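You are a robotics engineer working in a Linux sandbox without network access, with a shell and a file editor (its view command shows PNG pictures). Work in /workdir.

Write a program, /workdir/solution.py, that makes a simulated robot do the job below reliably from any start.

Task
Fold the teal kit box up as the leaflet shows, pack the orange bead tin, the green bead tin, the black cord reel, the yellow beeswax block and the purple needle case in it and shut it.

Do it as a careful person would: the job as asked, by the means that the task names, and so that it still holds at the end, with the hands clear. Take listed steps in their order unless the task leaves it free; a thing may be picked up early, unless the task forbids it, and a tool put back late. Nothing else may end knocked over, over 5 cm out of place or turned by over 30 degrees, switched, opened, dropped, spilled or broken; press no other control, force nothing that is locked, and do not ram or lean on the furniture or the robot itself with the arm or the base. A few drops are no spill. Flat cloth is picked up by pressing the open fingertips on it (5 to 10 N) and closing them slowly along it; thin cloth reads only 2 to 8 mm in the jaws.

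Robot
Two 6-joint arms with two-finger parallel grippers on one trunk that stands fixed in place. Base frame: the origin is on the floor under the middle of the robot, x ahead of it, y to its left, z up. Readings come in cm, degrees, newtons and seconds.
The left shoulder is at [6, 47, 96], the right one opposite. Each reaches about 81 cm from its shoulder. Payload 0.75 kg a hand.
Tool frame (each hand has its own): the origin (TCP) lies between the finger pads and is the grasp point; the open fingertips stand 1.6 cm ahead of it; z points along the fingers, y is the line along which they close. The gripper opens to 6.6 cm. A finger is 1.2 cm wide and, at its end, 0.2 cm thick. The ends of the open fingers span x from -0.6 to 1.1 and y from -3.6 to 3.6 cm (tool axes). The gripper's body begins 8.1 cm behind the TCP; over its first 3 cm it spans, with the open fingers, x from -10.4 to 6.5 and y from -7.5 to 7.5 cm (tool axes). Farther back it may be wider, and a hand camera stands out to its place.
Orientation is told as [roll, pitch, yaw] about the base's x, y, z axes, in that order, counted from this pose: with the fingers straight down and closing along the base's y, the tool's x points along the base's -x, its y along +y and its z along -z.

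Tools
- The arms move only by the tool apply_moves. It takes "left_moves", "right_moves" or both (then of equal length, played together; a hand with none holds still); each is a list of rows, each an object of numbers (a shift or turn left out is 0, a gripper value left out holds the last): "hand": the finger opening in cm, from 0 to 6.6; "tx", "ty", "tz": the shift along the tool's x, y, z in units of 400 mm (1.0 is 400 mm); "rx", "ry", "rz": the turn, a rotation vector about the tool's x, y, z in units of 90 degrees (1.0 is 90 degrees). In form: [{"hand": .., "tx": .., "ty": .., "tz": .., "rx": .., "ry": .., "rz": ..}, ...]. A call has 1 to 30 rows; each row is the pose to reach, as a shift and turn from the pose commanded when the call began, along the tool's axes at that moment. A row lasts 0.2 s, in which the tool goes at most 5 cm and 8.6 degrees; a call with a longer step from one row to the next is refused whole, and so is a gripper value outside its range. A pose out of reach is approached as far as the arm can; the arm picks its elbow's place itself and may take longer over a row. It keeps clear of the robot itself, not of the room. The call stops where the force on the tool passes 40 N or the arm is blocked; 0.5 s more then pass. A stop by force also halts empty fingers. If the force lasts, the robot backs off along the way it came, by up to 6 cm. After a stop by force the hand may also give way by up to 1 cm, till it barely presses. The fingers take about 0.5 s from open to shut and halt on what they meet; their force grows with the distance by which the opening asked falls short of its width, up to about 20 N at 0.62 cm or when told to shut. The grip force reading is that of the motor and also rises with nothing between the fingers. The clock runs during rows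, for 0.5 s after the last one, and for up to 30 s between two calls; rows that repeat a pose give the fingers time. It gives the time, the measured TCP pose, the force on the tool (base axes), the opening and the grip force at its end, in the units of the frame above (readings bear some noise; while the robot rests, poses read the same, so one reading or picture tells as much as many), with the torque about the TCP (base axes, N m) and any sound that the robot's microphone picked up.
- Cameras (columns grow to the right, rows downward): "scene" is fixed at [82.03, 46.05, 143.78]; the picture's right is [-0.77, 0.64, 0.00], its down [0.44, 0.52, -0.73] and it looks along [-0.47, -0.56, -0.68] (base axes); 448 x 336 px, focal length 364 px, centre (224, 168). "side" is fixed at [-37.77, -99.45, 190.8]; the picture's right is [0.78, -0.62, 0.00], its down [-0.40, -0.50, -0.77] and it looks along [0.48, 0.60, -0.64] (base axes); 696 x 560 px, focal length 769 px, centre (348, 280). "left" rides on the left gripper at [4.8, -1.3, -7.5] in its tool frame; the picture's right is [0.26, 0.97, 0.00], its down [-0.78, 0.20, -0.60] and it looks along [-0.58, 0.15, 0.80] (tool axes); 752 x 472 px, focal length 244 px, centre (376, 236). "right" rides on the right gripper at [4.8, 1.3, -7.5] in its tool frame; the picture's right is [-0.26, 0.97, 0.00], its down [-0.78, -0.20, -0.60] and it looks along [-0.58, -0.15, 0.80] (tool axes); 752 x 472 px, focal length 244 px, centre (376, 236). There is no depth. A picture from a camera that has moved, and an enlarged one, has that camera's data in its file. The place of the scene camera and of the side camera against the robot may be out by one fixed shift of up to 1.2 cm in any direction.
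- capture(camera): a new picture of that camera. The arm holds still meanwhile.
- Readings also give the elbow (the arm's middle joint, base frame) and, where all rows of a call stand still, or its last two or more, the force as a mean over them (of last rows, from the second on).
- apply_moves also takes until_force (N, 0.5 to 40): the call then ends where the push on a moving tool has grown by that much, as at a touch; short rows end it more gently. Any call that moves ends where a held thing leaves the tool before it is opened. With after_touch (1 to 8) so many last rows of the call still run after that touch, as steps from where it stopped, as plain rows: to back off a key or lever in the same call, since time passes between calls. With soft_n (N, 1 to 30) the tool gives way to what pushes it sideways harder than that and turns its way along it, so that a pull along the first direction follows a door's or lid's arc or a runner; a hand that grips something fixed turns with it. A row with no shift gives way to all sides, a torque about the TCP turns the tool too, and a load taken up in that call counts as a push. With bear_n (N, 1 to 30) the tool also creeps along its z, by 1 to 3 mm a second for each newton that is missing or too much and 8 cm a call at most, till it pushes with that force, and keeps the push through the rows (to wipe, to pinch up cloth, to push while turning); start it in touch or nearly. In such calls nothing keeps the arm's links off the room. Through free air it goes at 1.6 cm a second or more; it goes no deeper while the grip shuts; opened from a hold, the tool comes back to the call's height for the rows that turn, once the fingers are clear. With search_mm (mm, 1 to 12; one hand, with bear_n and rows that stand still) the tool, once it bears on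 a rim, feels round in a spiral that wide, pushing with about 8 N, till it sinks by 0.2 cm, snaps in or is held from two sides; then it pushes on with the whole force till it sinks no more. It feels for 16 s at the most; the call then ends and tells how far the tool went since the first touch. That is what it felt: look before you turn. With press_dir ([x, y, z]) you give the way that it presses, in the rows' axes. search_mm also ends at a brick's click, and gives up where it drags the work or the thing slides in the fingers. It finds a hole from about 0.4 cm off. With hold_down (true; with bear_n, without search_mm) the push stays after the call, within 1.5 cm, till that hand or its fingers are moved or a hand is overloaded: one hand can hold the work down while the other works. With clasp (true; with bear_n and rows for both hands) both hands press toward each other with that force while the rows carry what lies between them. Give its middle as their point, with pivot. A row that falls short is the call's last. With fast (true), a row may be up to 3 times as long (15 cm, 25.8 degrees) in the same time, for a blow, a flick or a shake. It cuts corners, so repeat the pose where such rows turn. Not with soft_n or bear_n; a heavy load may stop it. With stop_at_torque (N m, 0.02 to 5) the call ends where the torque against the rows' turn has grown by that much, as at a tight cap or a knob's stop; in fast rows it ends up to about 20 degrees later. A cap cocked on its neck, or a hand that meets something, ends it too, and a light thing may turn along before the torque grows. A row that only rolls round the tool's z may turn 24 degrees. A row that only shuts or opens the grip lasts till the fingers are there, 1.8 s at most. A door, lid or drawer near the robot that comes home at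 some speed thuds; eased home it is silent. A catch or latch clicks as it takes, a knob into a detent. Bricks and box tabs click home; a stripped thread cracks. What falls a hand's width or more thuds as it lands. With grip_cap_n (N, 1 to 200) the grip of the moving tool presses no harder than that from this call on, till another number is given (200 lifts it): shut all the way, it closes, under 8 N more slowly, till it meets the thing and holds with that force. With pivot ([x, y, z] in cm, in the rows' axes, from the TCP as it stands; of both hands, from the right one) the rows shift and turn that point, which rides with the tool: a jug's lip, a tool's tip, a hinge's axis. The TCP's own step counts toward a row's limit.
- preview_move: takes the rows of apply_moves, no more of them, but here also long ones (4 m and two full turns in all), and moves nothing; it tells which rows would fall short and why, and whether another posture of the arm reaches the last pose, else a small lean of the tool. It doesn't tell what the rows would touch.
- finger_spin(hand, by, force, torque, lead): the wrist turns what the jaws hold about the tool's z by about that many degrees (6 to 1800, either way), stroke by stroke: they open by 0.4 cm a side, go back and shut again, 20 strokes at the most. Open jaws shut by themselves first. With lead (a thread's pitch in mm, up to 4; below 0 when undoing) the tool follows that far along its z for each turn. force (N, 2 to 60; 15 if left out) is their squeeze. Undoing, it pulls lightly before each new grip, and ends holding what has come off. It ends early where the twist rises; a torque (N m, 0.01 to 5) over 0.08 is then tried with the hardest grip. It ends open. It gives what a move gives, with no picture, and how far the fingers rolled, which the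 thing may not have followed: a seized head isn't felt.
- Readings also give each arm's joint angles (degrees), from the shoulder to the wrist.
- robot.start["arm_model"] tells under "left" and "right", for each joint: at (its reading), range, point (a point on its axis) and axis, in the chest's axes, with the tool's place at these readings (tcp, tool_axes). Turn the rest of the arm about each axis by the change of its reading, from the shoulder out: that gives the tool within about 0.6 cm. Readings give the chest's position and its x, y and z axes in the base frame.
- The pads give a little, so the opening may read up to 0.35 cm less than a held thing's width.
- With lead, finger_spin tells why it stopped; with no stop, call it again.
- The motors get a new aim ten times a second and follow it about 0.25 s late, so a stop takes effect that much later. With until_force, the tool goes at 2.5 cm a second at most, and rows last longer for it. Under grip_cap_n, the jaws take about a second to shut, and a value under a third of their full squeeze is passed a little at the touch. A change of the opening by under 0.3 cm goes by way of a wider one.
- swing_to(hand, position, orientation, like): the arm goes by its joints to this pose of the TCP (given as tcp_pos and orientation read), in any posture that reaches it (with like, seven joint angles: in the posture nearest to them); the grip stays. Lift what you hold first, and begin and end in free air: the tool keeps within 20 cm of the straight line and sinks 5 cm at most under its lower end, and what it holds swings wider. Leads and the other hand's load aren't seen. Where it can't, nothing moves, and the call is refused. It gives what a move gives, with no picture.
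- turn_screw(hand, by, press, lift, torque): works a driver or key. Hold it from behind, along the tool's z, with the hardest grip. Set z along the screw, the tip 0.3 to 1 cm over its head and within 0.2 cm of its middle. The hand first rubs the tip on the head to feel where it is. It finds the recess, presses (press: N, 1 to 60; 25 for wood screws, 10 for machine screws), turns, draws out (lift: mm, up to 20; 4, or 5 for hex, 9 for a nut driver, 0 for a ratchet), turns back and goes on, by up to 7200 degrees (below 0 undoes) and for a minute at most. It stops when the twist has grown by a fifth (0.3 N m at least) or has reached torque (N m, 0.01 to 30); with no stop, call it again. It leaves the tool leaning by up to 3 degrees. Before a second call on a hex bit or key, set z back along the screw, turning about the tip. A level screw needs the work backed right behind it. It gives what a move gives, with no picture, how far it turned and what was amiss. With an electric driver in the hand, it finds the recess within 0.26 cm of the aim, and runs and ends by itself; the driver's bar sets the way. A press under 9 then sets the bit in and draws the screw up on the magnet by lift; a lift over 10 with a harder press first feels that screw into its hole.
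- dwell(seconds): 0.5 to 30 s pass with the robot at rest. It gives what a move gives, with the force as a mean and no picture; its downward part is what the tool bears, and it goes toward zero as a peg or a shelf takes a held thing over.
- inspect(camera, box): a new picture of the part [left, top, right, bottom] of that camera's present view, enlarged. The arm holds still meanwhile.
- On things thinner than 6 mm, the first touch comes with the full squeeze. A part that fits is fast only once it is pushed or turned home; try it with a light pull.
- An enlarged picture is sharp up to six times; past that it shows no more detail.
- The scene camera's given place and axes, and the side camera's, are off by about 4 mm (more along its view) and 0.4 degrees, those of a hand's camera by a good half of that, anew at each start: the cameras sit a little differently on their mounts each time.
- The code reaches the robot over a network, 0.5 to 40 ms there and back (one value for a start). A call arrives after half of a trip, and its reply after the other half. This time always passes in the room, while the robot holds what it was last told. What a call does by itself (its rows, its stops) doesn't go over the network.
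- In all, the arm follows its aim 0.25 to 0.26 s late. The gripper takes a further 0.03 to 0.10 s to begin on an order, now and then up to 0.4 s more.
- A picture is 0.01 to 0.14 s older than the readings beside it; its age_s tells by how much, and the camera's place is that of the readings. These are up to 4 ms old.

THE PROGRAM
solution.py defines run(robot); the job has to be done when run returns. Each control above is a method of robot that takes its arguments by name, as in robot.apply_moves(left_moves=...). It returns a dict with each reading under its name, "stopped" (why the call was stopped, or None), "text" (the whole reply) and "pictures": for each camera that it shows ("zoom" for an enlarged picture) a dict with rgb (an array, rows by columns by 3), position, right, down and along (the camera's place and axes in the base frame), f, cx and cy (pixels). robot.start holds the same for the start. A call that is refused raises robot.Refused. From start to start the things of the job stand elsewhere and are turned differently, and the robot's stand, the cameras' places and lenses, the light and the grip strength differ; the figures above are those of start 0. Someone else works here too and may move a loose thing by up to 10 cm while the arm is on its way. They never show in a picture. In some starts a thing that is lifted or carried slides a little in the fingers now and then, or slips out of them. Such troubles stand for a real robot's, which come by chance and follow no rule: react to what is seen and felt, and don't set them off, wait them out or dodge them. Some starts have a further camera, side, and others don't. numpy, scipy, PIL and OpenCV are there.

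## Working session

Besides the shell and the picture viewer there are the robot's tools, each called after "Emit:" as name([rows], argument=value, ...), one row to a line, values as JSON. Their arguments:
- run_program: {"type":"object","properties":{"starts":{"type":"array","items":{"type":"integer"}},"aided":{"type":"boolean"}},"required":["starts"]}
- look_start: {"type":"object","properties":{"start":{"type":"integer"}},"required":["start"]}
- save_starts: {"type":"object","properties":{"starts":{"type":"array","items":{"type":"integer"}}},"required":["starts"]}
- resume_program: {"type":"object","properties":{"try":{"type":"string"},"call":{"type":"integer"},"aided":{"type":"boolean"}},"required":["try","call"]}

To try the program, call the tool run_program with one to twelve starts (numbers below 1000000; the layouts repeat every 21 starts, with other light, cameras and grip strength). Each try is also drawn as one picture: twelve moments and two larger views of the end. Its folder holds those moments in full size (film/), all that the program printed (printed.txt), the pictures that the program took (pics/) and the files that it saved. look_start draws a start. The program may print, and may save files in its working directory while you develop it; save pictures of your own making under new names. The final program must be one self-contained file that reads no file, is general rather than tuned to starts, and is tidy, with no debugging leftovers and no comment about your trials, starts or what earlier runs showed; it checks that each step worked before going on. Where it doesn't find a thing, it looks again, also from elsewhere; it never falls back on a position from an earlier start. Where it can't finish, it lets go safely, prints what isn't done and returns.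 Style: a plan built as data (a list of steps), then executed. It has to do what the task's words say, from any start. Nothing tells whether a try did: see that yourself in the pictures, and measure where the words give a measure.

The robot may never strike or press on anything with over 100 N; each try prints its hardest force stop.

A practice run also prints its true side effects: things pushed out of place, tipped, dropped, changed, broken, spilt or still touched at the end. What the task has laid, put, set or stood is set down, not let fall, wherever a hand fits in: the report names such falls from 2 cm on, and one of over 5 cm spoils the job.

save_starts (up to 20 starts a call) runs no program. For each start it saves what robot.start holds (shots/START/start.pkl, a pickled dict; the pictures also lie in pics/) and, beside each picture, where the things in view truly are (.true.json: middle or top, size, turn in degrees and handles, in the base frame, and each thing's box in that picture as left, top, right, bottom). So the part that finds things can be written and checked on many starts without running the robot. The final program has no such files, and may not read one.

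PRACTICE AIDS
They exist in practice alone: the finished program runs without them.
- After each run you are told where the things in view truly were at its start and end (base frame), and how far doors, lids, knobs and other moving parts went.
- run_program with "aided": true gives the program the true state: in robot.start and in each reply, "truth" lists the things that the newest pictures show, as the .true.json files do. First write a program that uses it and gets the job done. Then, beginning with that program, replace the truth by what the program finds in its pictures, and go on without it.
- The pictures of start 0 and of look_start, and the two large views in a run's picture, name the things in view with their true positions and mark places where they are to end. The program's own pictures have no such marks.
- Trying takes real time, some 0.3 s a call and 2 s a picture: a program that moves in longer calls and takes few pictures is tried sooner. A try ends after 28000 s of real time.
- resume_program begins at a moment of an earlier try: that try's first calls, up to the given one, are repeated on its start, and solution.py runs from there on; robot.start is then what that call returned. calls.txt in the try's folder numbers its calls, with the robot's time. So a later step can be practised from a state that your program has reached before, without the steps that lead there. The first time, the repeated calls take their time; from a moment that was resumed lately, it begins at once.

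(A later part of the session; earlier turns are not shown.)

```bash
cd /workdir && sed -n 1,340p src/d_tasks.py
```

```text
# ---------------------------------------------------------------- the tasks

class Section:
    """The upright plane across a crease; a spot in it is (outward from the crease, above the table).

    At a positive tilt the hand leans inward and its outer finger is the higher one.
    `flip` is 1 or -1 and tells which way round the hand is turned.
    """

    def __init__(self, box, at, out, flip):
        self.box, self.origin, self.out, self.flip = box, box.at(*at), box.axes @ [*out, 0], flip

    def middle(self, spot, tilt, grip=None, press=0, offset=0):
        rot = turn(np.cross(self.out, UP) * tilt) @ aim_tool(-UP, -self.out * self.flip)
        return Way(self.origin + self.out * spot[0] + UP * spot[1], rot, TIPS + Y * self.flip * offset, grip, -UP * press)

    def inner(self, spot, tilt, width, press=0):
        return self.middle(spot, tilt, width, press, width / 2)

    def outer(self, spot, tilt, width, press=0):
        return self.middle(spot, tilt, width, press, -width / 2)

    def astride(self, inner, outer, press=0):
        line = np.subtract(outer, inner)
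        return self.middle(inner + line / 2, bearing(line), norm(line), press)

    def tips(self, arm):
        """Where the inner and the outer fingertip really are."""
        points = [arm.where(TIPS + Y * self.flip * side * arm.width / 2).point for side in (1, -1)]
        return (np.array(points) - self.origin) @ np.column_stack([self.out, UP])


def along_card(*links, face=CARD / 2):
    """The spot on the card's outer face at the end of (length, angle) links from a crease."""
    spot, direction = np.array([0, CARD / 2]), 0
    for length, angle in links:
        direction += angle
        spot = spot + length * heading(direction)
    return spot + face * heading(direction - 90)


SIDES = ('left', 'right')
UPRIGHT = 80  # only the tabs keep the front wall steeper than this
LOCKED = {'front wall': 89.5, 'wall top': 83, 'inner wall': 96,
          'left side': 89.5, 'right side': 89.5, 'left front ear': 90, 'right front ear': 90}


def sprung_back(peak):
    """The angle at which a crease comes to rest after it was bent this far."""
    return 0.58 * (peak - 13)


class Task:
    """Something to be done to the box, attempted until `done` holds for what the cameras show.

    `course` gives, for each arm, the waypoints that decide where the box has to stand,
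    and `outcome` the angles that the creases should have afterwards. Things in its way
    are put `ASIDE` so far from the middle of the workplace. Of its `tries`, `patience` are made
    in a row before the step's other tasks get a turn; each is judged by at least `looks` pictures.
    """
    choices, outcome, tries, patience, looks = (1, -1), {}, 4, 20, 1
    KEEP_FREE, ASIDE = np.zeros((0, 3)), 43

    def course(self, box, choice):
        return {}

    def review(self, job):
        """Follows up the look after an attempt."""


class Fold(Task):
    """Turns a panel up and well past its goal, so that it springs back to it.

    That takes up to three goes: cracking the flat crease, turning the panel over in a pinch,
    and pressing it down farther than a pinching hand can lean.
    """
    tries, SPAN, STEEP, PINCHED, MARGIN = 10, 6.3, 42, 132, -0.45

    def __init__(self, name, at, out, length, peak, least):
        self.name, self.at, self.out, self.length = name, at, out, length
        self.peak, self.least, self.dwell = peak, least, 0
        self.outcome = {name: sprung_back(peak)}

    def angle(self, box):
        return sum(box[name] for name in self.outcome)

    def done(self, job):
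        return self.angle(job.box) >= self.least

    def course(self, box, flip):
        section, length, pinched = Section(box, self.at, self.out, flip), self.length, min(self.peak, self.PINCHED)
        return {'left': [section.outer((length + 1, 8), -4, self.SPAN), section.outer((length + 1, 0.3), -22, 4),
                         section.outer((length + 0.5, 0), -4, self.SPAN), section.inner((length - self.SPAN, CARD), self.STEEP, 5.6),
                         section.outer(along_card((length - 1.6, pinched)), pinched - 90, 0.3),
                         *[section.inner((-4.8, CARD), self.STEEP, 2.5)] * (self.peak > pinched)]}

    def attempt(self, job, flip):
        section, angle = Section(job.box, self.at, self.out, flip), self.angle(job.box)
        if angle < 17:
            self.crack(job, section, angle)
            return {self.name: 27}
        if angle < 55 or self.peak <= self.PINCHED:
            peak = self.turn_over(job, section, angle)
        else:
            peak = self.press_over(job, section, angle)
        if peak == self.peak:
            self.least, self.dwell = self.least - 2, min(30, self.dwell + 10)
        return {self.name: sprung_back(peak)}

    def crack(self, job, section, angle):
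        """The inner finger holds the card down; the outer one bears on the edge and levers it up."""
        arm, span = job.left, self.SPAN
        edge = along_card((self.length, angle))[0]
        reach, tilt = edge + 0.6, -2.4
        job.travel(arm, section.outer((reach, 8), -4.5, span))
        arm.move(section.outer((reach, 1), -4.5, span))
        arm.move(section.outer((reach, 0.15), -4.5, span), step=0.4, hold=1)
        arm.bear(section.outer((reach, 0), -4.5, span), press=2, hold=2)
        for nudge in (1.2, 0.5, 0.5, 0.5):
            if section.tips(arm)[1, 0] < edge:
                break
            arm.bear(*[section.outer((reach - nudge * t, 0), -4.5, span) for t in (0.3, 0.6, 1)], press=2, hold=2)
            reach -= nudge
        pin = (reach - span, CARD)
        arm.bear(section.outer((reach, 0), -3.4, span), section.inner(pin, tilt, span), press=10, hold=1)
        for steepest in (14, self.STEEP) if angle < 6 else (self.STEEP,):
            for _ in range(3):
                arm.bear(section.inner(pin, tilt, span), press=20, hold=3)
                step = np.diff(section.tips(arm)[:, 1])[0] + CARD - 0.02
                if abs(step) < 0.05:
                    break
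                tilt -= np.clip(np.degrees(step / span), -1, 1)
            arm.bear(section.inner(pin, tilt, span).opened(edge + self.MARGIN), press=20, hold=5, grip_cap_n=12)
            job.note('shut', section.tips(arm))
            behind = span - self.length
            arm.bear(*[section.inner((pin[0], CARD + 0.2 * sin(max(t, 0))), t,
                                     behind * cos(t) + np.sqrt(self.length ** 2 - (behind * sin(t)) ** 2)).opened(None)
                       for t in (*(tilt + np.arange(0.7, 3, 0.7)), *np.arange(2, steepest + 2.5, 2.5))], press=20, hold=4)
            job.note('tilt', section.tips(arm))
            pin = (section.tips(arm)[0, 0], CARD)
            if steepest < self.STEEP:
                arm.bear(section.inner(pin, steepest, WIDE), section.inner(pin, tilt + 1, WIDE), press=20, hold=1)
                span = WIDE
        arm.bear(arm.way.opened(None), press=5, hold=3)
        arm.bear(*[section.inner(pin, self.STEEP, width) for width in np.linspace(arm.width, WIDE, 6)], press=5)
        arm.rise(9)

    def turn_over(self, job, section, angle):
        """Scoops up the raised edge, pinches the panel, turns it and eases it back."""
        arm, edge, peak = job.left, along_card((self.length, angle)), min(self.peak, self.PINCHED)
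        first = np.clip(angle + 35, 68, 90)
        low, tilt = max(0.3, edge[1] - 1.9 * sin(first)), first - 90
        hold_at = self.length - (edge[1] - low) / sin(first)
        scoop = (edge[0] - (edge[1] - low) / np.tan(np.radians(first - 5)) - 0.2, low)

        def pinched(at_angle, force):
            return section.outer(along_card((hold_at, at_angle)), at_angle - 90, 0.3, force).opened(0)

        job.travel(arm, section.outer(edge + (1.5, 6), tilt, 4))
        arm.move(section.outer((edge[0] + 1.2, edge[1] + 3), tilt, 4), section.outer((edge[0] + 1, low + 1.2), tilt, 4))
        arm.move(section.outer((edge[0] + 0.6, low), tilt, 4), section.outer(scoop, tilt, 4), step=0.4, hold=1)
        job.note('scoop', section.tips(arm))
        arm.move(*[section.outer(scoop, tilt, width) for width in (3.1, 2.2, 1.4)],
                 section.outer(np.add(scoop, (0, 0.2)), tilt, 1).opened(0), hold=1, grip_cap_n=200)
        job.note('grip', section.tips(arm))
        arm.move(*[pinched(a, 3) for a in np.linspace(first, peak, 9)], hold=1)
        job.note('turned', section.tips(arm))
        if self.dwell and peak == self.peak:
            arm.wait(self.dwell)
        arm.move(*[pinched(a, 1) for a in np.linspace(peak, sprung_back(peak) + 8, 8)])
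        arm.move(pinched(sprung_back(peak) + 8, 0).opened(4.5), hold=1)
        arm.rise(9)
        return peak

    def press_over(self, job, section, angle):
        """The inner finger holds the card down far behind the crease; the outer one closes on the panel."""
        arm, edge, peak = job.left, along_card((self.length, angle)), self.peak
        pin = (max(edge[0] + 0.3 - WIDE, -5), CARD)
        angles = np.linspace(angle, peak, 80)
        edges = np.array([along_card((self.length, a)) for a in angles]) - pin
        up_pad = np.interp(angles, [angle, angle + 30], [edges[0, 1], 1.2])
        tilts = np.minimum(self.STEEP, bearing(edges.T) - np.degrees(np.arcsin(up_pad / norm(edges, axis=1))))
        by_pad = np.sum(edges.T * (heading(tilts) - 0.087 * heading(tilts + 90)), 0)
        by_tip = np.sum(edges.T * heading(angles - 90), 0) / np.maximum(0.5, cos(angles - 90 - tilts))
        widths = np.where(angles > tilts + 85, np.maximum(by_pad, by_tip), by_pad)
        rows = np.cumsum(np.maximum(abs(np.gradient(tilts)) / 2.5, abs(np.gradient(widths)) / 0.2))
        picks, narrowest = np.searchsorted(rows, np.arange(rows[-1], 0, -1)[::-1]), widths[-1] - 0.3
        grips = narrowest + np.floor(np.maximum(0, widths - 0.7 - narrowest) / 0.32) * 0.32

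        above = section.outer((edge[0] + 0.6, 8), 0, WIDE)
        job.travel(arm, above)
        arm.move(above, section.outer((edge[0] + 0.6, 1.5), 0, WIDE))
        arm.move(section.inner((pin[0], 0.45), 0, WIDE), step=0.5, hold=1)
        arm.bear(section.inner(pin, 0, WIDE), press=18, hold=3)
        arm.bear(section.inner(pin, 0, widths[0]).opened(grips[0]), press=18, hold=1, grip_cap_n=18)
        job.note('shut', section.tips(arm))
        arm.bear(*[section.inner((pin[0], CARD + 0.2 * sin(tilts[i])), tilts[i], widths[i]).opened(grips[i]) for i in picks],
                 press=18, hold=4)
        job.note('stroke', widths[-1], section.tips(arm))
        if self.dwell:
            arm.wait(self.dwell)
        pin = (section.tips(arm)[0, 0], CARD)
        arm.bear(arm.way.opened(None), press=10, hold=2)
        arm.bear(*[section.inner(pin, tilts[-1], width) for width in np.arange(WIDE, arm.width, -0.6)[::-1]],
                 section.inner(pin, 12, WIDE), press=10, hold=1)
        arm.rise(9)
        return peak


class WallTop(Fold):
    """Works the crease above the front wall, as only its spring drives the tabs into their slots later.

    The inner wall's own crease has to stay stiff for that, so the panel is pressed over by its edge, never pinched.
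    """
    tries, PINCHED, MARGIN, pressed = 14, 70, 0.5, False

    def __init__(self):
        super().__init__('wall top', (0, -10.7), (0, -1), 4.8, 122, 51)
        self.outcome = {'wall top': 56, 'inner wall': 0}

    def attempt(self, job, flip):
        section, angle = Section(job.box, self.at, self.out, flip), self.angle(job.box)
        self.pressed = angle > (33 if self.pressed else 22)
        if not self.pressed:
            self.crack(job, section, angle)
            return {'wall top': 10 + angle, 'inner wall': 0}
        self.press_over(job, section, angle)
        self.least -= angle > 42
        return self.outcome


class Ear(Task):
    """One fingertip stands on the base like a compass's point; the other sweeps the ear in.

    A row of `SWEEP` is the second finger's direction and distance from the first, and the hand's lean and tilt.
    """
    tries, PIVOT, STEPS = 7, (1.7, -4.0), (5.1, 0.48, 5, 4.1)
    SWEEP = [(136, 6.6, -16, 9), (105, 6.6, -16, 9), (80, 6.6, 3, 10), (76, 6.2, 6, 10), (66, 5.0, 13, 9),
             (56, 3.7, 16, 9), (43, 2.0, 18, 8), (27, 0.6, 20, -4)]

    def __init__(self, side, end, least=73, dwell=0):
        self.name, self.least, self.dwell, self.sweep = f'{side} {end} ear', least, dwell, np.array(self.SWEEP)
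        self.corner = np.array([-1 if side == 'left' else 1, -1 if end == 'front' else 1])
        self.outcome = {self.name: least + 4}

    def done(self, job):
        return job.box[self.name] >= self.least

    def ways(self, box, flip):
        inward, onward = box.axes @ X * -self.corner[0], box.axes @ Y * self.corner[1]
        pivot = box.at(*self.corner * (8.65, 6.1)) + inward * self.PIVOT[0] + onward * self.PIVOT[1]
        ways = []
        for angle, width, lean, tilt in densify(self.sweep, self.STEPS):
            out, ahead = inward * cos(angle) + onward * sin(angle), inward * sin(angle) - onward * cos(angle)
            rot = turn(np.cross(out, UP) * tilt) @ turn(np.cross(UP, ahead) * lean) @ aim_tool(-UP, -out * flip)
            ways.append(Way(pivot + UP * (0.3 + 0.6 * abs(sin(lean))), rot, TIPS + Y * flip * width / 2, width))
        return ways

    def course(self, box, flip):
        ways = self.ways(box, flip)
        return {'left': [ways[0].shifted(UP * 8), *ways[::6], ways[-1]]}

    def attempt(self, job, flip):
        angle = job.box[self.name]
        return self.turn_in(job, self.ways(job.box, flip)[0 if angle < 15 else min(10, int(angle / 9)):])

    def turn_in(self, job, ways):
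        arm = job.left
        job.travel(arm, ways[0].shifted(UP * 8))
        arm.settle(ways[0].shifted(UP * 1.2), within=0.25, tries=1)
        arm.move(ways[0], step=0.6, hold=1)
        arm.bear(ways[0], press=20, hold=3)
        job.note('down', (arm.where(ways[0].tip).point - ways[0].point) @ job.box.axes)
        arm.bear(*ways[1:], press=20, hold=2)
        job.note('swept', (arm.where(ways[-1].tip).point - ways[-1].point) @ job.box.axes)
        if self.dwell:
            arm.wait(self.dwell)
        arm.bear(*ways[:-13:-1], press=14)
        arm.rise(9)
        self.least, self.dwell = self.least - 1.5, min(30, self.dwell + 12)
        return self.outcome


class BackEar(Ear):
    """Takes a back ear farther in than a right angle, as it would jam on the rising back wall otherwise.

    This needs the sides held fast by the front wall. The compass's point stands out of the ear's way.
    """
    PIVOT, STEPS = (3.2, -4.7), (3, 0.35, 5, 2)
    SWEEP = [(100, 6.6, 0, 3), (97, 4.9, 0, 7), (94, 4.0, 0, 8), (100, 3.25, 0, 8), (112, 2.85, 0, 8), (124, 2.5, 0, 8)]

    def __init__(self, side, least=87):
        super().__init__(side, 'back', least, 10)

    def attempt(self, job, flip):
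        ways = self.ways(job.box, flip)
        self.sweep[-1, 0] = min(138, self.sweep[-1, 0] + 5)
        return self.turn_in(job, ways)


class SteadiedTask(Task):
    """Work for the left hand at a crease, while the right hand holds the box down from the other end."""

    def hold(self, box):
        along = box.axes @ [0, sin(self.SLANT), -cos(self.SLANT)]
        rot = max((aim_tool(along, box.axes @ X * flip) for flip in (1, -1)), key=lambda rot: rot[2, 0])
        return Way(box.at(*self.HOLD_AT), rot, TIPS - X * 0.6, 3.5)

    def section(self, box, flip):
        return Section(box, self.CREASE, (0, np.sign(self.CREASE[1])), flip)

    def course(self, box, flip):
        hold = self.hold(box)
        return {'right': [hold.shifted(UP * 4 - 3 * hold.rot[:, 2]), hold], 'left': self.left_course(self.section(box, flip))}

    def attempt(self, job, flip):
        arm, hold = job.right, self.hold(job.box)
        job.travel(arm, hold.shifted(UP * 4 - 3 * hold.rot[:, 2]))
        for _ in range(3):
            arm.settle(hold.shifted(UP * 0.8), within=0.08, tries=4)
            arm.move(hold.pushing(-UP * self.PRESS), hold=2)
            job.note('hold', arm.where(hold.tip).point - hold.point, arm.load)
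            if arm.where(hold.tip).point[2] > hold.point[2] - 0.8:
                break
            arm.move(hold.shifted(UP * 0.8))
            hold = hold.shifted(job.box.axes @ Y * 0.45)
        else:
            raise Trouble('the right hand finds no hold on the box')
        expected = self.work(job, self.section(job.box, flip))
        self.leave(job)
        return expected or self.outcome

    @staticmethod
    def leave(job, aside=0):
        """Takes the right hand off the box, if it is still there."""
        hold = job.right.way.pushing(ZERO)
        if job.right.way.force.any():
            clear = hold.shifted(UP * 1.2 - 5 * hold.rot[:, 2])
```

```bash
cd /workdir && sed -n 340,661p src/d_tasks.py
```

```text
            clear = hold.shifted(UP * 1.2 - 5 * hold.rot[:, 2])
            job.right.move(hold.shifted(UP * 0.8), clear, clear.shifted(np.array([0.3, -1, 0.2]) * aside), step=4)


class FrontTask(SteadiedTask):
    CREASE, HOLD_AT, SLANT, PRESS = (0, -6.4), (0, 3.9, CARD), -38, 13
    CHAIN = ('front wall', 'wall top', 'inner wall')


class RaiseFront(FrontTask):
    """Lifts the front wall by the inner wall, which stands up from its edge, till a fingertip fits under it."""
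    name, outcome, tries = 'front wall', {'front wall': 30}, 5

    def done(self, job):
        return job.box['front wall'] > 19

    @staticmethod
    def pinch(section, wall, top, total, at=2.4, grip=0):
        return section.outer(along_card((4.3, wall), (0.65, top), (at, total - wall - top)), total - 90, 0.3).opened(grip)

    def left_course(self, section):
        return [self.pinch(section, 0, 55, 58, 8), self.pinch(section, 0, 55, 58), self.pinch(section, 62, 40, 106)]

    def work(self, job, section):
        arm, (wall, top, inner) = job.left, (job.box[name] for name in self.CHAIN)
        total = wall + top + inner
        job.travel(arm, self.pinch(section, wall, top, total, 8).shifted(UP), alone=False)
        arm.move(*[self.pinch(section, wall, top, total, at, 3.5) for at in (6, 2.4)], hold=1)
        arm.move(self.pinch(section, wall, top, total), hold=2, grip_cap_n=200)
        job.note('grip', section.tips(arm))
        for poses in (((wall, total, 0), (25, 106, 3)), ((25, 106, 3), (62, 106, 5))):
            arm.move(*[self.pinch(section, w, top, t).pushing(-section.out * push) for w, t, push in densify(poses, (5, 6, 9))], hold=2)
            job.note('lifted', section.tips(arm))
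        arm.move(*[self.pinch(section, w, top, t) for w, t in np.linspace((62, 106), (30, 30 + top + inner), 6)])
        arm.move(self.pinch(section, 30, top, 30 + top + inner, grip=4.5), hold=1)
        arm.rise(13)


class RollOver(FrontTask):
    """Pushes the front wall upright, rolls the inner wall over the ears and squeezes its tabs into their slots."""
    name, outcome, tries = 'inner wall', LOCKED, 7
    HINGE, LEAN, DEPTH = np.array([-0.45, 4.75]), -52, 0.6

    def done(self, job):
        return job.box['front wall'] > UPRIGHT

    def left_course(self, section):
        return [*self.shove(section, 30)[::3], *[section.outer((0, height), 0, 3) for height in (self.DEPTH, 10)]]

    def shove(self, section, wall):
        """Waypoints on which the outer fingertip pushes a half-raised front wall upright."""
        fingers = heading(90 + self.LEAN)
        spot = along_card((4.3, wall)) - fingers * 0.9 if wall < 38 else along_card((3.4, wall))
        return [*[section.outer(spot + shift, self.LEAN, WIDE) for shift in ((1.2, 0) + 6 * fingers, (1.2, 0), (0, 0))],
                *[section.outer(along_card((3.4, angle)), self.LEAN, WIDE).pushing(-section.out * (angle - 30) / 15)
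                  for angle in np.linspace(max(wall, 38) + 5, 90, 9)]]

    def rolling(self, section, direction, press):
        """The outer fingertip is on the front wall, the inner one on the inner wall, which points in a direction."""
        inner = self.HINGE + 3 * heading(direction)
        outer = np.array([np.interp(direction, [205, 235], [0.4, 0.1]), np.interp(direction, [160, 195, 235], [3.1, 2.2, 1.7])])
        return section.inner(inner, min(-8, bearing(outer - inner)), norm(outer - inner), press)

    def work(self, job, section):
        arm, press, ways = job.left, 3, self.shove(section, job.box['front wall'])
        job.travel(arm, ways[0], alone=False)
        arm.settle(*ways[1:], within=0.3, tries=2, step=1.2)
        job.note('upright', section.tips(arm))
        arm.settle(*[section.outer(along_card((height, 89)), self.LEAN, width).pushing(-section.out * 2.5 - UP * 1.5)
                     for height, width in ((3.2, 6), (3.0, 5.4), (3.0, 4.9))], within=0.35, tries=2)
        job.note('closer', section.tips(arm))
        arm.trim = np.zeros(6)
        arm.move(self.rolling(section, 160, 1).pushing(-section.out * 2), step=0.6, angle=4, hold=1)
        for _ in range(14):
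            direction = bearing(section.tips(arm)[0] - self.HINGE) % 360
            job.note('roll', direction, press, section.tips(arm))
            if direction > 231:
                break
            if direction < 145 or press > np.interp(direction, [160, 210], [7, 24]):
                raise Trouble("the inner wall doesn't come over")
            arm.move(self.rolling(section, direction + 13, press), step=0.5, angle=4, hold=1)
            press = min(20, press + 3 * (bearing(section.tips(arm)[0] - self.HINGE) % 360 < direction + 8))
        return self.lock(job, section)

    def lock(self, job, section):
        """Rocks the squeezing hand, which lifts the tabs over the base till they drop into their slots."""
        arm = job.left
        arm.heard.clear()

        def clicks():
            return ' '.join(arm.heard).count('click')

        def squeezing(tilt, press, pull=0):
            way = section.outer((0.05, self.DEPTH), tilt, max(0.8, arm.width - 0.4)).opened(0)
            return way.pushing(section.out * pull - UP * press)

        arm.settle(section.outer((0.05, self.DEPTH), -5, 2.55, 4), within=0.3, tries=1, grip_cap_n=200)
        job.note('narrow', section.tips(arm))
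        arm.move(squeezing(0, 2), hold=3)
        job.note('squeeze', section.tips(arm))
        for count in range(12):
            if clicks() > 1:
                break
            if arm.width > 1.1:
                arm.move(squeezing(-19, 3, min(7, 3 + count)), angle=4, hold=3 + count, grip_cap_n=200)
                job.note('lift', section.tips(arm))
                arm.move(squeezing(0, 3, min(7, 3 + count)), angle=4, hold=2)
            else:
                arm.move(squeezing(-3, 0), hold=3, grip_cap_n=7)
                job.note('ease', section.tips(arm))
                arm.move(squeezing(3, 8), angle=2, hold=3)
            job.note('rock', section.tips(arm))
        arm.move(section.middle((-0.45, self.DEPTH + 0.4), 0, 4), hold=1, grip_cap_n=200)
        arm.rise(12)
        return self.outcome if clicks() else dict(zip(self.CHAIN, (52, 58, 45)))


class BackTask(SteadiedTask):
    CREASE, HOLD_AT, SLANT, PRESS = (-3.5, 6.4), (5.6, -5.95, 4.5), 54, 12


class RaiseBack(BackTask):
    """Lifts the lid by its flap till the back wall stands upright, and eases it back.

    No thing may lie behind the lid by then, as it would have to be carried high over it.
    """
    name, outcome, least = 'back wall', {'back wall': 42, 'lid': 2}, 30
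    KEEP_FREE, ASIDE = grid_points((-39, 10), (27, 21), 3, 0).reshape(-1, 3), 0

    def done(self, job):
        return job.box['back wall'] >= self.least

    def review(self, job):
        """If only the lid has come up, an ear lies over the crease."""
        self.least -= 4
        if job.box['back wall'] < 15 < job.box['lid']:
            job.carry_out([BackEar(side, min(92, job.box[f'{side} back ear'] + 4)) for side in SIDES], [self])

    @staticmethod
    def flap(section, lift, direction, at, grip=None):
        return section.middle(along_card((16.15, lift), (at, direction - lift), face=0), direction - 90, grip)

    def left_course(self, section):
        return [self.flap(section, *pose) for pose in ((0, 58, 8), (0, 58, 1.9), (46, 98, 1.9), (100, 140, 1.9))]

    def work(self, job, section):
        arm, box = job.left, job.box
        lift = bearing(along_card((4.35, box['back wall']), (11.8, box['lid'])))
        direction = max(58, box['back wall'] + box['lid'] + box['flap'])
        job.travel(arm, self.flap(section, lift, direction, 8).shifted(UP * 2), alone=False)
        arm.move(self.flap(section, lift, direction, 5.5, 3), self.flap(section, lift, direction, 1.9, 3), hold=1)
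        arm.move(self.flap(section, lift, direction, 1.9, 0), hold=2)
        job.note('grip', section.tips(arm))
        arm.move(*[self.flap(section, *pose, 1.9) for pose in np.linspace((lift, direction), (100, 140), 20)], hold=6)
        job.note('raised', section.tips(arm))
        arm.move(*[self.flap(section, *pose, 1.9) for pose in np.linspace((100, 140), (48, 101), 10)])
        arm.move(self.flap(section, 48, 101, 1.9, 4), hold=1)
        arm.move(self.flap(section, 48, 101, 8, WIDE))


class Shut(BackTask):
    """Pushes the lid over from behind, pinches the flap in under it, leads it down into the box and presses it home.

    The flap is bent in while the lid stands upright, as the back wall would give way to that later.
    A pinch is the flap's angle and how far from their crease the flap and the lid are touched.
    """
    name, outcome, tries, looks = 'lid', {'back wall': 89, 'lid': 93, 'flap': 86}, 6, 2
    STEEP, PUSH, FIRST, HOLDING = 93, 3, (2.8, 1.7), (128, 2.4, 2.8)
    BENDING = ((90, 2.8, 2.2), (112, 2.7, 2.6), HOLDING)
    HOME = (((-11.9, 5.15), (-9.1, 6.0)), ((-12.8, 5.3), (-9.15, 5.4)), ((-12.9, 5.4), (-9.2, 4.6)))

    def done(self, job):
        return 78 < job.box['back wall'] < 95 and self.direction(job.box) > 175 and job.box['flap'] > 45

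    @staticmethod
    def direction(box):
        return box['back wall'] + box['lid']

    def tucked(self, box):
        """Only the flap in the box keeps the lid this low."""
        return self.direction(box) > 150

    @staticmethod
    def links(box, direction):
        """The back wall and the lid when the lid is pushed round to a direction."""
        wall, lid = box['back wall'], box['lid']
        wall = min(90, wall + (direction - wall - lid) * 1.15 / (1 + 0.7 * (18 + lid) / (18 + wall)))
        return (4.35, wall), (11.8, direction - wall)

    def pinch(self, section, direction, pinch=HOLDING):
        (flap, on_flap, on_lid), links = pinch, self.links(section.box, direction)
        outer = along_card(*links, (-on_lid, 0))
        line = outer - along_card(*links, (on_flap, flap))
        return section.outer(outer, bearing(line), norm(line), self.PUSH)

    def behind(self, section, direction):
        """The outer fingertip is behind the lid, and the flap between the open fingers."""
        links = self.links(section.box, direction)
        spot = along_card(*links, (-2.6, 0)) if direction > 90 else along_card(*links) - (0, 2.6)
        return section.outer(spot, np.interp(direction, [70, self.STEEP, self.STEEP + 40], [0, -44, -4]), WIDE)

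    def left_course(self, section):
        return [self.behind(section, 42).shifted(UP * 9), *[self.behind(section, angle) for angle in (42, 70, self.STEEP)],
                self.pinch(section, self.STEEP, (60, *self.FIRST)), *[self.pinch(section, angle) for angle in (self.STEEP, 144, 168)],
                section.astride(*self.HOME[-1])]

    def course(self, box, flip):
        if self.tucked(box):
            return {'left': [self.section(box, flip).astride(*self.HOME[-1]).shifted(UP * height) for height in (6, 0)]}
        return super().course(box, flip)

    def attempt(self, job, flip):
        if not self.tucked(job.box):
            return super().attempt(job, flip)
        section = self.section(job.box, flip)
        job.travel(job.left, section.astride(*self.HOME[1]).shifted(UP * 7))
        job.left.move(section.astride(*self.HOME[1]).shifted(UP * 3))
        self.press_home(job, section, self.HOME[1:])
        return self.outcome

    def bend_flap(self, job, section, direction):
        """Gets the flap and the lid between the fingertips, bent so far that they don't slip out."""
        arm, first = job.left, (np.clip(section.box['flap'] - 4, 35, 66), *self.FIRST)
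        spot, tilt = along_card(*self.links(section.box, direction), (-self.FIRST[1], 0)), direction - 147
        arm.settle(section.outer(spot, tilt, WIDE), within=0.2, tries=1)
        arm.move(section.outer(spot, tilt, 5.6), section.outer(spot, tilt, 4.8), hold=1)
        pinches = densify([first, *self.BENDING], (4, 0.17, 0.2))
        give = np.interp([pinch[0] for pinch in pinches], [first[0], 110], [0, 0.018 * section.box['lid']])
        ways = [self.pinch(section, direction, pinch).shifted(-UP * sink) for pinch, sink in zip(pinches, give)]
        narrowest = ways[-1].grip - 0.15
        grips = narrowest + np.round((np.minimum.accumulate([way.grip for way in ways]) - narrowest - 0.05) / 0.32) * 0.32
        for part in np.array_split(np.arange(len(ways)), 6):
            arm.settle(*[ways[i].opened(grips[i]) for i in part], within=0.25, tries=1)
            job.note('bend', section.tips(arm))

    def lead(self, job, section, first, last):
        arm = job.left
        arm.settle(*[self.pinch(section, angle).opened(None) for angle in np.linspace(first, last, 7)], within=0.25, tries=1)
        job.note('lead', last, section.tips(arm))
        if arm.squeeze < 0.8 or norm(arm.where(arm.way.tip).point - arm.way.point) > 1:
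            raise Trouble("the lid doesn't follow the fingers")

    @staticmethod
    def press_home(job, section, stages):
        arm = job.left
        for spots in stages:
            arm.settle(section.astride(*spots, press=4), within=0.25, tries=1, step=1.2)
            job.note('home', section.tips(arm))
        arm.move(arm.way.shifted(-UP * 0.4).pushing(-UP * 11), hold=2)
        arm.wait(8)
        job.note('pressed', section.tips(arm))
        arm.move(arm.way.shifted(UP * 1.5).pushing(ZERO), hold=1)
        arm.rise(18)

    def work(self, job, section):
        arm, first = job.left, self.direction(job.box)
        steep = max(self.STEEP, first + 8)
        start = self.behind(section, first).shifted(section.out * np.interp(first, [70, 95], [1.4, 0.6]))
        job.travel(arm, start.shifted(-10 * start.rot[:, 2]), alone=False)
        arm.move(start)
        arm.settle(*[self.behind(section, angle) for angle in np.linspace(first, steep, 16)], within=0.15, tries=2)
        job.note('over', section.tips(arm))
        self.bend_flap(job, section, steep)
        self.lead(job, section, steep, 126)
        self.lead(job, section, 126, 144)
        self.leave(job, 18)
        self.lead(job, section, 144, 158)
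        self.lead(job, section, 158, 168)
        self.press_home(job, section, self.HOME)


class Pack(Task):
    """Puts a thing in its slot, by way of a spot on the table if no hand reaches both."""
    tries, patience = 8, 3

    def __init__(self, thing):
        self.thing, self.name = thing, thing.name

    def done(self, job):
        return job.inside(self.thing)

    def attempt(self, job, _):
        thing, (x, y, angle) = self.thing, self.thing.slot
        slots = np.array([(*job.box.at(x, y)[:2], job.box.place[2] + angle + half, 0) for half in (0, 180)])
        if not job.transfer(thing, slots, CARD):
            spots = job.free_spots(thing, job.box.points(FACES))
            spots[:, 3] += (norm(spots[:, :2] - (33, job.box.place[1] - 4), axis=1) / 4
                            - 4 * np.clip(job.onward(thing, spots[:, :3], slots[:, :3]), -4, 2)
                            + 20 * (norm(spots[:, :2] - job.things[thing][:2], axis=1) < 2))
            if not job.transfer(thing, spots, 0):
                raise Trouble(f'no hand can take the {self.name}')
        return {}

    def review(self, job):
        if self.thing not in job.spot({self.thing, *filter(job.inside, THINGS)}, job.views, 2.2):
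            job.seek(self.thing)


def side_panel(side):
    sign = -1 if side == 'left' else 1
    return Fold(f'{side} side', (8.65 * sign, 0), (sign, 0), 4.35, 152, 83)


def wing(side):
    sign = -1 if side == 'left' else 1
    return Fold(f'{side} wing', (8.2 * sign, 18), (sign, 0), 3.55, 159, 87)


def make_plan():
    """The leaflet's steps and the packing; within a step the order is free."""
    return [
        ('raise the sides', [side_panel(side) for side in SIDES]),
        ('turn the ears in', [Ear(side, 'front') for side in SIDES] + [Ear(side, 'back', 70) for side in SIDES]),
        ('crease the wall top', [WallTop()]),
        ('raise the front wall', [RaiseFront()]),
        ('roll the inner wall over', [RollOver()]),
        ('turn the wings and the flap in', [wing(side) for side in SIDES]
         + [Fold('flap', (0, 22.55), (0, 1), 3.6, 132, 60)] + [BackEar(side) for side in SIDES]),
        ('raise the back wall', [RaiseBack()]),
        ('pack the five things', [Pack(thing) for thing in THINGS]),
        ('shut the lid', [Shut()]),
    ]
```

```bash
cd /workdir && cat src/c_room.py; cat dev/off.py
```

```text
# ---------------------------------------------------------------- seeing the table and the things

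class Thing(NamedTuple):
    """Its hue and vividness are the angle and length of its tint; the slot is its place in the box."""
    name: str
    length: float
    width: float
    height: float
    hue: tuple
    vivid: tuple
    slot: tuple
    white_below: bool = False

    @property
    def round(self):
        return self.length == self.width

    @property
    def radius(self):
        return self.length / 2 if self.round else np.hypot(self.length, self.width) / 2

    def grasp(self, closing, lean):
        """The hand round this thing at the origin, closing in a direction and leaning across it."""
        rot = turn(level(closing) * lean) @ aim_tool(-UP, level(closing))
        return Way(on_table(ZERO, 0.55 + 0.6 * abs(sin(lean))), rot, grip=min(WIDE, 2 + (self.width if closing % 180 else self.length)))


THINGS = [Thing('yellow beeswax block', 4.0, 2.8, 1.8, (-79, 12), (0.45, 3), (-3.7, -2.0, 0)),
          Thing('purple needle case', 5.8, 2.0, 1.7, (66, 20), (0.25, 3), (3.0, -2.0, 0)),
          Thing('orange bead tin', 3.7, 3.7, 2.0, (-22, 20), (0.3, 3), (-4.5, 2.2, 90), True),
          Thing('green bead tin', 3.7, 3.7, 2.0, (-153, 14), (0.3, 3), (4.5, 2.2, 90), True),
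          Thing('black cord reel', 3.0, 3.0, 2.2, (-50, 15), (0.13, 0.4), (0, 2.5, 0))]


def grid_points(corner, shape, cell, height):
    xs, ys = np.mgrid[:shape[0], :shape[1]] * cell
    return np.dstack([xs + corner[0], ys + corner[1], np.full(shape, TABLE + height)])


class TopView:
    """Pictures merged into one from straight above, in colours relative to the bare table's."""

    def __init__(self, views, points, bare):
        layers = [np.full(points.shape, np.nan)]
        for view in views:
            table = view.colours(bare[None])[0]
            table = table[table[:, 0] > 0.78 * table[:, 1]]  # neither out of view nor behind the box
            if len(table) > 15:
                layers.append(np.log(view.colours(points) / np.median(table, 0)))
        count = np.isfinite(layers).sum(0)
        logs = np.nan_to_num(np.take_along_axis(np.sort(layers, 0), count[None] // 2, 0)[0])
        tint = logs[..., 0] - logs[..., 1] + 1j * (logs[..., 2] - logs[..., 1])
        self.points, self.seen = points, count[..., 0] > 0
        self.hue, self.vivid, self.light = np.degrees(np.angle(tint)), abs(tint), logs.max(2)
        self.teal = (abs(wrap(self.hue - 168)) < 16) & (self.vivid > 0.1)
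        self.odd = (self.vivid > 0.11) | (self.light < -0.7)

    def like(self, thing):
        """How much each point looks like the thing, which may have fallen upside down."""
        in_range = (self.vivid > thing.vivid[0]) & (self.vivid < thing.vivid[1]) & (self.light > -0.9)
        white = (abs(self.hue - 108) < 15) & (self.vivid > 0.1) & (self.light > 0.12) & thing.white_below
        return np.exp(-0.5 * (wrap(self.hue - thing.hue[0]) / thing.hue[1]) ** 2) * in_range + 0.5 * white


def disc(outer, inner=-1.0):
    size = int(outer)
    distance = np.hypot(*np.mgrid[-size:size + 1, -size:size + 1])
    kernel = (distance <= outer) & (distance > inner)
    return kernel / kernel.sum()


def spot_thing(thing, top, allowed):
    """Where a patch of the thing's colour and size stands alone, if anywhere."""
    cell = top.points[1, 0, 0] - top.points[0, 0, 0]
    like, ring = top.like(thing), disc((thing.radius + 1.3) / cell, (thing.radius + 0.5) / cell)
    score = cv2.filter2D(like, -1, disc(thing.width * 0.42 / cell))
    score = allowed * (score - cv2.filter2D(like + 0.7 * (top.odd & ~top.teal), -1, ring))
    if score.max() < 0.22:
        return None
    best = ndimage.label(score > 0.85 * score.max())[0]
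    return top.points[best == best.flat[score.argmax()]].mean(0)[:2]


def measure_thing(thing, view, near, bare):
    """A thing's middle and the direction of its length, from its outline in a close picture."""
    top = TopView([view], grid_points(near - 6, (120, 120), 0.1, thing.height / 2), bare)
    distance = norm(top.points[..., :2] - near, axis=2)
    solid = ndimage.binary_fill_holes(top.odd & ~top.teal & (distance < thing.radius + 1.5))
    labels = ndimage.label(ndimage.binary_opening(solid, disc(4) > 0))[0]
    votes = np.bincount(labels.ravel(), (distance < thing.width / 2).ravel())[1:]
    if not votes.any():
        return None
    blob = labels == votes.argmax() + 1
    middle, sides, angle = cv2.minAreaRect(top.points[blob][:, :2].astype(np.float32))
    fits = all(-0.6 < seen - true < 2.0 for seen, true in zip(sorted(sides), (thing.width, thing.length)))
    if not fits or not top.seen[ndimage.binary_dilation(blob, iterations=2)].all():
        return None
    if max(THINGS, key=lambda other: top.like(other)[blob].sum()) is not thing:
        return None
    return np.array([*middle, angle + 90 * (sides[1] > sides[0])])


# ---------------------------------------------------------------- the room

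def block(xs, ys, zs):
    return [(x, y, z) for x in xs for y in ys for z in zs]


def finger_backs(width):
    """Points on the backs of the opened fingers, from their ends up."""
    return np.array([(x, side * (width / 2 + 0.2 + 0.3 * up), TIP - up) for up in (0, 2, 4) for side in (1, -1) for x in (-0.6, 0.8)])


HAND_BODY = np.array(block((-2.7, 1.9), (-7.6, 7.6), (-7.1, -9.9)) + block((6.6,), (-3.3, 3.3), (-6.8,))
                     + block((-11.9,), (-2.7, 2.7), (-9.2, -13.6)) + block((-4.3, 2.5), (0,), (-16, -23)))
WHOLE_HAND = np.concatenate([HAND_BODY, block((0,), (-3.4, 0, 3.4), (TIP, -1)) + block((0,), (-5.5, 0, 5.5), (-4, -7))
                             + block((-9, -6, 4), (-2.7, 2.7), (-8,))])
TABLE_EDGE, PLATFORM_EDGE, PLATFORM_TOP, MAST_FRONT = 24.5, 20.3, 83.3, 13.0
LEAFLET_SLOPE, CLUTTER_HEIGHT = 0.3, 9.0
MAP_CORNER, MAP_CELL, MAP_SHAPE = np.array([10.0, -40.0]), 0.25, (300, 440)
MAP_POINTS = grid_points(MAP_CORNER, MAP_SHAPE, MAP_CELL, 0)


def lookup(image, points):
    cells = ((points[..., :2] - MAP_CORNER) / MAP_CELL + 0.5).astype(int)
    return image[np.clip(cells[..., 0], 0, MAP_SHAPE[0] - 1), np.clip(cells[..., 1], 0, MAP_SHAPE[1] - 1)]


def distance_to(points, others):
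    return KDTree(others[:, :2]).query(points[..., :2])[0]


class Room:
    """What stands in the way of the hands and of the box."""

    def __init__(self):
        self.to_clutter, self.far_edge = np.full(MAP_SHAPE, 50.0), np.full(MAP_SHAPE, 63.0)
        self.table, self.rightmost = None, -24.0

    def chart(self, views, box):
        """Maps the bare table and whatever large stands on it behind the box and to its left."""
        x, y = MAP_POINTS[..., 0], MAP_POINTS[..., 1]
        to_box = distance_to(MAP_POINTS, box.points(FACES))
        top = TopView(views, MAP_POINTS, MAP_POINTS[(to_box > 2.5) & (to_box < 5.5) & (x > 25)][::9])
        white = (top.vivid > 0.06) & (abs(top.hue - 105) < 50) & (x > 60)
        odd = (top.odd | white | ~top.seen) & (to_box > 1.8)
        labels = ndimage.label(ndimage.binary_closing(odd & ((x > 63) | (x > 28) & (y > 22)), iterations=2))[0]
        clutter = (np.bincount(labels.ravel()) * MAP_CELL ** 2 > 45)[labels] & (labels > 0)
        self.to_clutter = ndimage.distance_transform_edt(~clutter) * MAP_CELL
        edge = np.where(clutter & (x > 60), x, 76).min(0)
        self.far_edge = np.tile(ndimage.minimum_filter1d(edge, int(10 / MAP_CELL)), (MAP_SHAPE[0], 1))
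        self.table = MAP_POINTS[~odd & (x > 25) & (x < 62) & (y > -24) & (self.to_clutter > 2)][::23]

    def bare(self, box):
        """Points of the table that the box doesn't cover."""
        return self.table[distance_to(self.table, box.points(FACES)) > 4]

    def leeway(self, side, tcp, rot):
        """How much room (about in cm) the arm has to spare in these poses, and its joint angles."""
        q, stretch = inverse(side, tcp, rot)
        body = tcp[..., None, :] + HAND_BODY @ np.swapaxes(rot, -1, -2)
        x, height = body[..., 0], body[..., 2] - TABLE
        room = np.minimum.reduce([np.maximum(x - PLATFORM_EDGE, body[..., 2] - PLATFORM_TOP), x - MAST_FRONT,
                                  lookup(self.far_edge, body) + LEAFLET_SLOPE * height - x,
                                  np.maximum(lookup(self.to_clutter, body) - 1, height - CLUTTER_HEIGHT)]).min(-1)
        joints = np.degrees(np.minimum(q - JOINT_LOW, JOINT_HIGH - q)).min(-1) / 5
        on_top = np.maximum(tcp[..., 0] - TABLE_EDGE, tcp[..., 2] - TABLE - 3)
        return np.minimum.reduce([room, joints, on_top, 58.8 - stretch, stretch - 25]), q

    def leeway_at(self, side, ways, places):
        """The least leeway along waypoints that belong to something at the origin, at each place of it."""
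        axes, origins = turn(places[:, 2:] * UP), places * [1, 1, 0]
        least, joints = np.full(len(places), 9.0), np.full((len(places), 6), np.nan)
        for way in ways:
            i = np.flatnonzero(least > -2)
            if len(i):
                room, q = self.leeway(side, origins[i] + axes[i] @ way.tcp, axes[i] @ way.rot)
                least[i] = np.minimum(least[i], np.where((abs(q - joints[i]) > 2.6).any(1), -9, room))
                joints[i] = q
        return least

    def clearance(self, side, tcps, rots, box, floor=3.0):
        """The leeway in each pose of a way through free air, over the table's things and the box."""
        room, q = self.leeway(side, tcps, rots)
        hand = tcps[:, None] + WHOLE_HAND @ np.swapaxes(rots, -1, -2)
        height = hand[..., 2] - TABLE
        room = np.minimum(room, height.min(1) - floor)
        room = np.minimum(room, np.maximum(lookup(self.to_clutter, hand) - 0.5, height - CLUTTER_HEIGHT).min(1))
        if box:
            room = np.minimum(room, KDTree(box.points(FACES)).query(hand)[0].min(1) - 1.2)
        return np.where(abs(np.diff(q, axis=0, prepend=q[:1])).max(1) > 2.6, -9, room)

    def gap_at(self, box, places):
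        """How far the card stays from the clutter, the robot and the table's right end with the box at each place."""
        outline = box.moved(ZERO).points(EDGES[::11])
        points = outline @ np.swapaxes(turn(places[:, 2:] * UP), 1, 2) + (places * [1, 1, 0])[:, None]
        nearest = np.where(outline[:, 2] > TABLE + 2, PLATFORM_EDGE + 1, MAST_FRONT + 1)
        overhang = points[..., 1].mean(1) - self.rightmost
        return np.minimum(np.minimum(lookup(self.to_clutter, points), points[..., 0] - nearest).min(1), overhang - 1)


# ---------------------------------------------------------------- looking

BEST_PIXEL = np.array([376.0, 120.0])
HAND_PICTURE = np.array([752, 472])


def clear_of_fingers(side, local):
    """Which points, given in a hand camera's axes, that camera can see."""
    clear = np.zeros(HAND_PICTURE[::-1], np.uint8)
    clear[8:-8, 8:-8] = 1
    cv2.fillPoly(clear, [np.int32(o * HAND_LENS[0] + HAND_LENS[1]) for o in finger_outlines(side)], 0)
    pixels = HAND_LENS[1] + HAND_LENS[0] * local[..., :2] / np.maximum(local[..., 2:], 0.1)
    pixels = np.clip(pixels, 0, HAND_PICTURE - 1).astype(int)
    return clear[pixels[..., 1], pixels[..., 0]] > 0


def zoom_box(arm, points):
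    """The part of a hand camera's picture that just holds these points."""
    way = arm.where(ZERO)
    local = (points - way.point - way.rot @ arm.mount[0]) @ way.rot @ arm.mount[1]
    pixels = np.clip(HAND_LENS[1] + HAND_LENS[0] * local[:, :2] / np.maximum(local[:, 2:], 0.1), 0, HAND_PICTURE)
    half = HAND_PICTURE * np.clip(((np.ptp(pixels, axis=0) + 50) / HAND_PICTURE).max(), 0.35, 0.99) / 2
    middle = np.clip((pixels.min(0) + pixels.max(0)) / 2, half, HAND_PICTURE - half)
    return [int(value) for value in (*(middle - half), *(middle + half))]


class Lookouts:
    """Poses from which a hand's camera is aimed at one of some spots, with room to spare."""

    def __init__(self, arm, room, box, spots, distances, slants):
        self.arm = arm
        ray = arm.mount[1] @ [*(BEST_PIXEL - HAND_LENS[1]) / HAND_LENS[0], 1]
        upright = aim_tool(-UP, Y) @ aim_tool(ray, Y).T
        tilts = turn([slant * level(way) for slant in slants for way in range(0, 360, 45 if slant else 360)])
        rots = (tilts[:, None] @ turn(np.arange(0, 360, 30)[:, None] * UP) @ upright).reshape(-1, 3, 3)
        sights = rots @ ray / norm(ray)
        eyes = np.concatenate([spot - distance * sights for spot in spots for distance in distances])
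        rots, sights = (np.concatenate([a] * len(spots) * len(distances)) for a in (rots, sights))
        tcps = eyes - rots @ arm.mount[0]
        spare, joints = room.leeway(arm.side, tcps, rots)
        hand = tcps[:, None] + WHOLE_HAND @ np.swapaxes(rots, -1, -2)
        good = (spare > 2) & (hand[..., 2].min(1) > TABLE + 9)
        if box:
            good &= KDTree(box.points(FACES)).query(hand)[0].min(1) > 4
        if not good.any():
            raise Trouble(f'the {arm.side} hand has no place to look from')
        self.eyes, self.rots, self.sights, self.tcps, self.joints = (a[good] for a in (eyes, rots, sights, tcps, joints))

    def sees(self, points):
        """Which of the points each pose has in view."""
        return clear_of_fingers(self.arm.side, (points - self.eyes[:, None]) @ (self.rots @ self.arm.mount[1]))

    @property
    def effort(self):
        return abs(self.joints - self.arm.joints).max(1)

    def way(self, i):
        return Way(self.tcps[i], self.rots[i], ZERO)
"""offline helpers: load(run,start,ck) -> job-like; view(path)"""
import sys,glob,pickle,zlib,time,json,os
from PIL import Image
exec(''.join(open(f).read() for f in sorted(glob.glob('/workdir/src/*.py'))))
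SHORT=dict(zip(NAMES[1:],'FW WT IW BW LID FL LS LF LB LW RS RF RB RW'.split())); LONG={v:k for k,v in SHORT.items()}
class FakeArm:
    def __init__(s,side,err,mount): s.side,s.errors,s.mount=side,err,mount
def load(d,ck):
    c=pickle.load(open(f'{d}/ck_{ck}.pkl','rb'))
    return c,{s:FakeArm(s,e,m) for s,e,m in zip(('left','right'),c['err'],c['mount'])},Box(c['box'])
def view(path,arm=None):
    j=json.load(open(path[:-4]+'.json')); j['rgb']=np.array(Image.open(path).convert('RGB')); return View(j,arm)
def show(b): return ' '.join('%s%.0f'%(v,b[k]) for k,v in SHORT.items() if abs(b[k])>1)+' @%.1f,%.1f,%.0f'%tuple(b.place)
def draw(v,box,name,r=0.13):
    im=v.rgb.clip(0,255).astype(np.uint8).copy(); m=v.match(box,r); px=v.project(box.points(EDGES[m.index]))[0]
    for p,f in zip(px,m.found): cv2.circle(im,tuple(np.int32(p+.5)),2,(255,255,0) if f else (255,0,0),-1)
    Image.fromarray(im).save(name)
def st(box,s): return box.folded({LONG[k]:float(v) for k,v in re.findall(r'([A-Z]+)(-?\d+)',s)})
def room_of(c):
    r=Room(); m=np.unpackbits(np.frombuffer(zlib.decompress(c['clutter']),np.uint8))[:MAP_SHAPE[0]*MAP_SHAPE[1]].reshape(MAP_SHAPE)>0
    r.to_clutter=ndimage.distance_transform_edt(~m)*MAP_CELL; r.far_edge=np.tile(c['edge'].astype(float),(MAP_SHAPE[0],1)); r.table=c['table'].astype(float); r.rightmost=c['rightmost']; return r
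def job_of(d,ck):
    c,arms,box=load(d,ck); j=Job.__new__(Job); j.room=room_of(c); j.left,j.right=j.arms=arms['left'],arms['right']
    j.box=box; j.things={t:c['things'][t.name].copy() for t in THINGS}; j.maps={}; j.stuck=set(); j.parked=set(); j.note=lambda *a:None; return j
```

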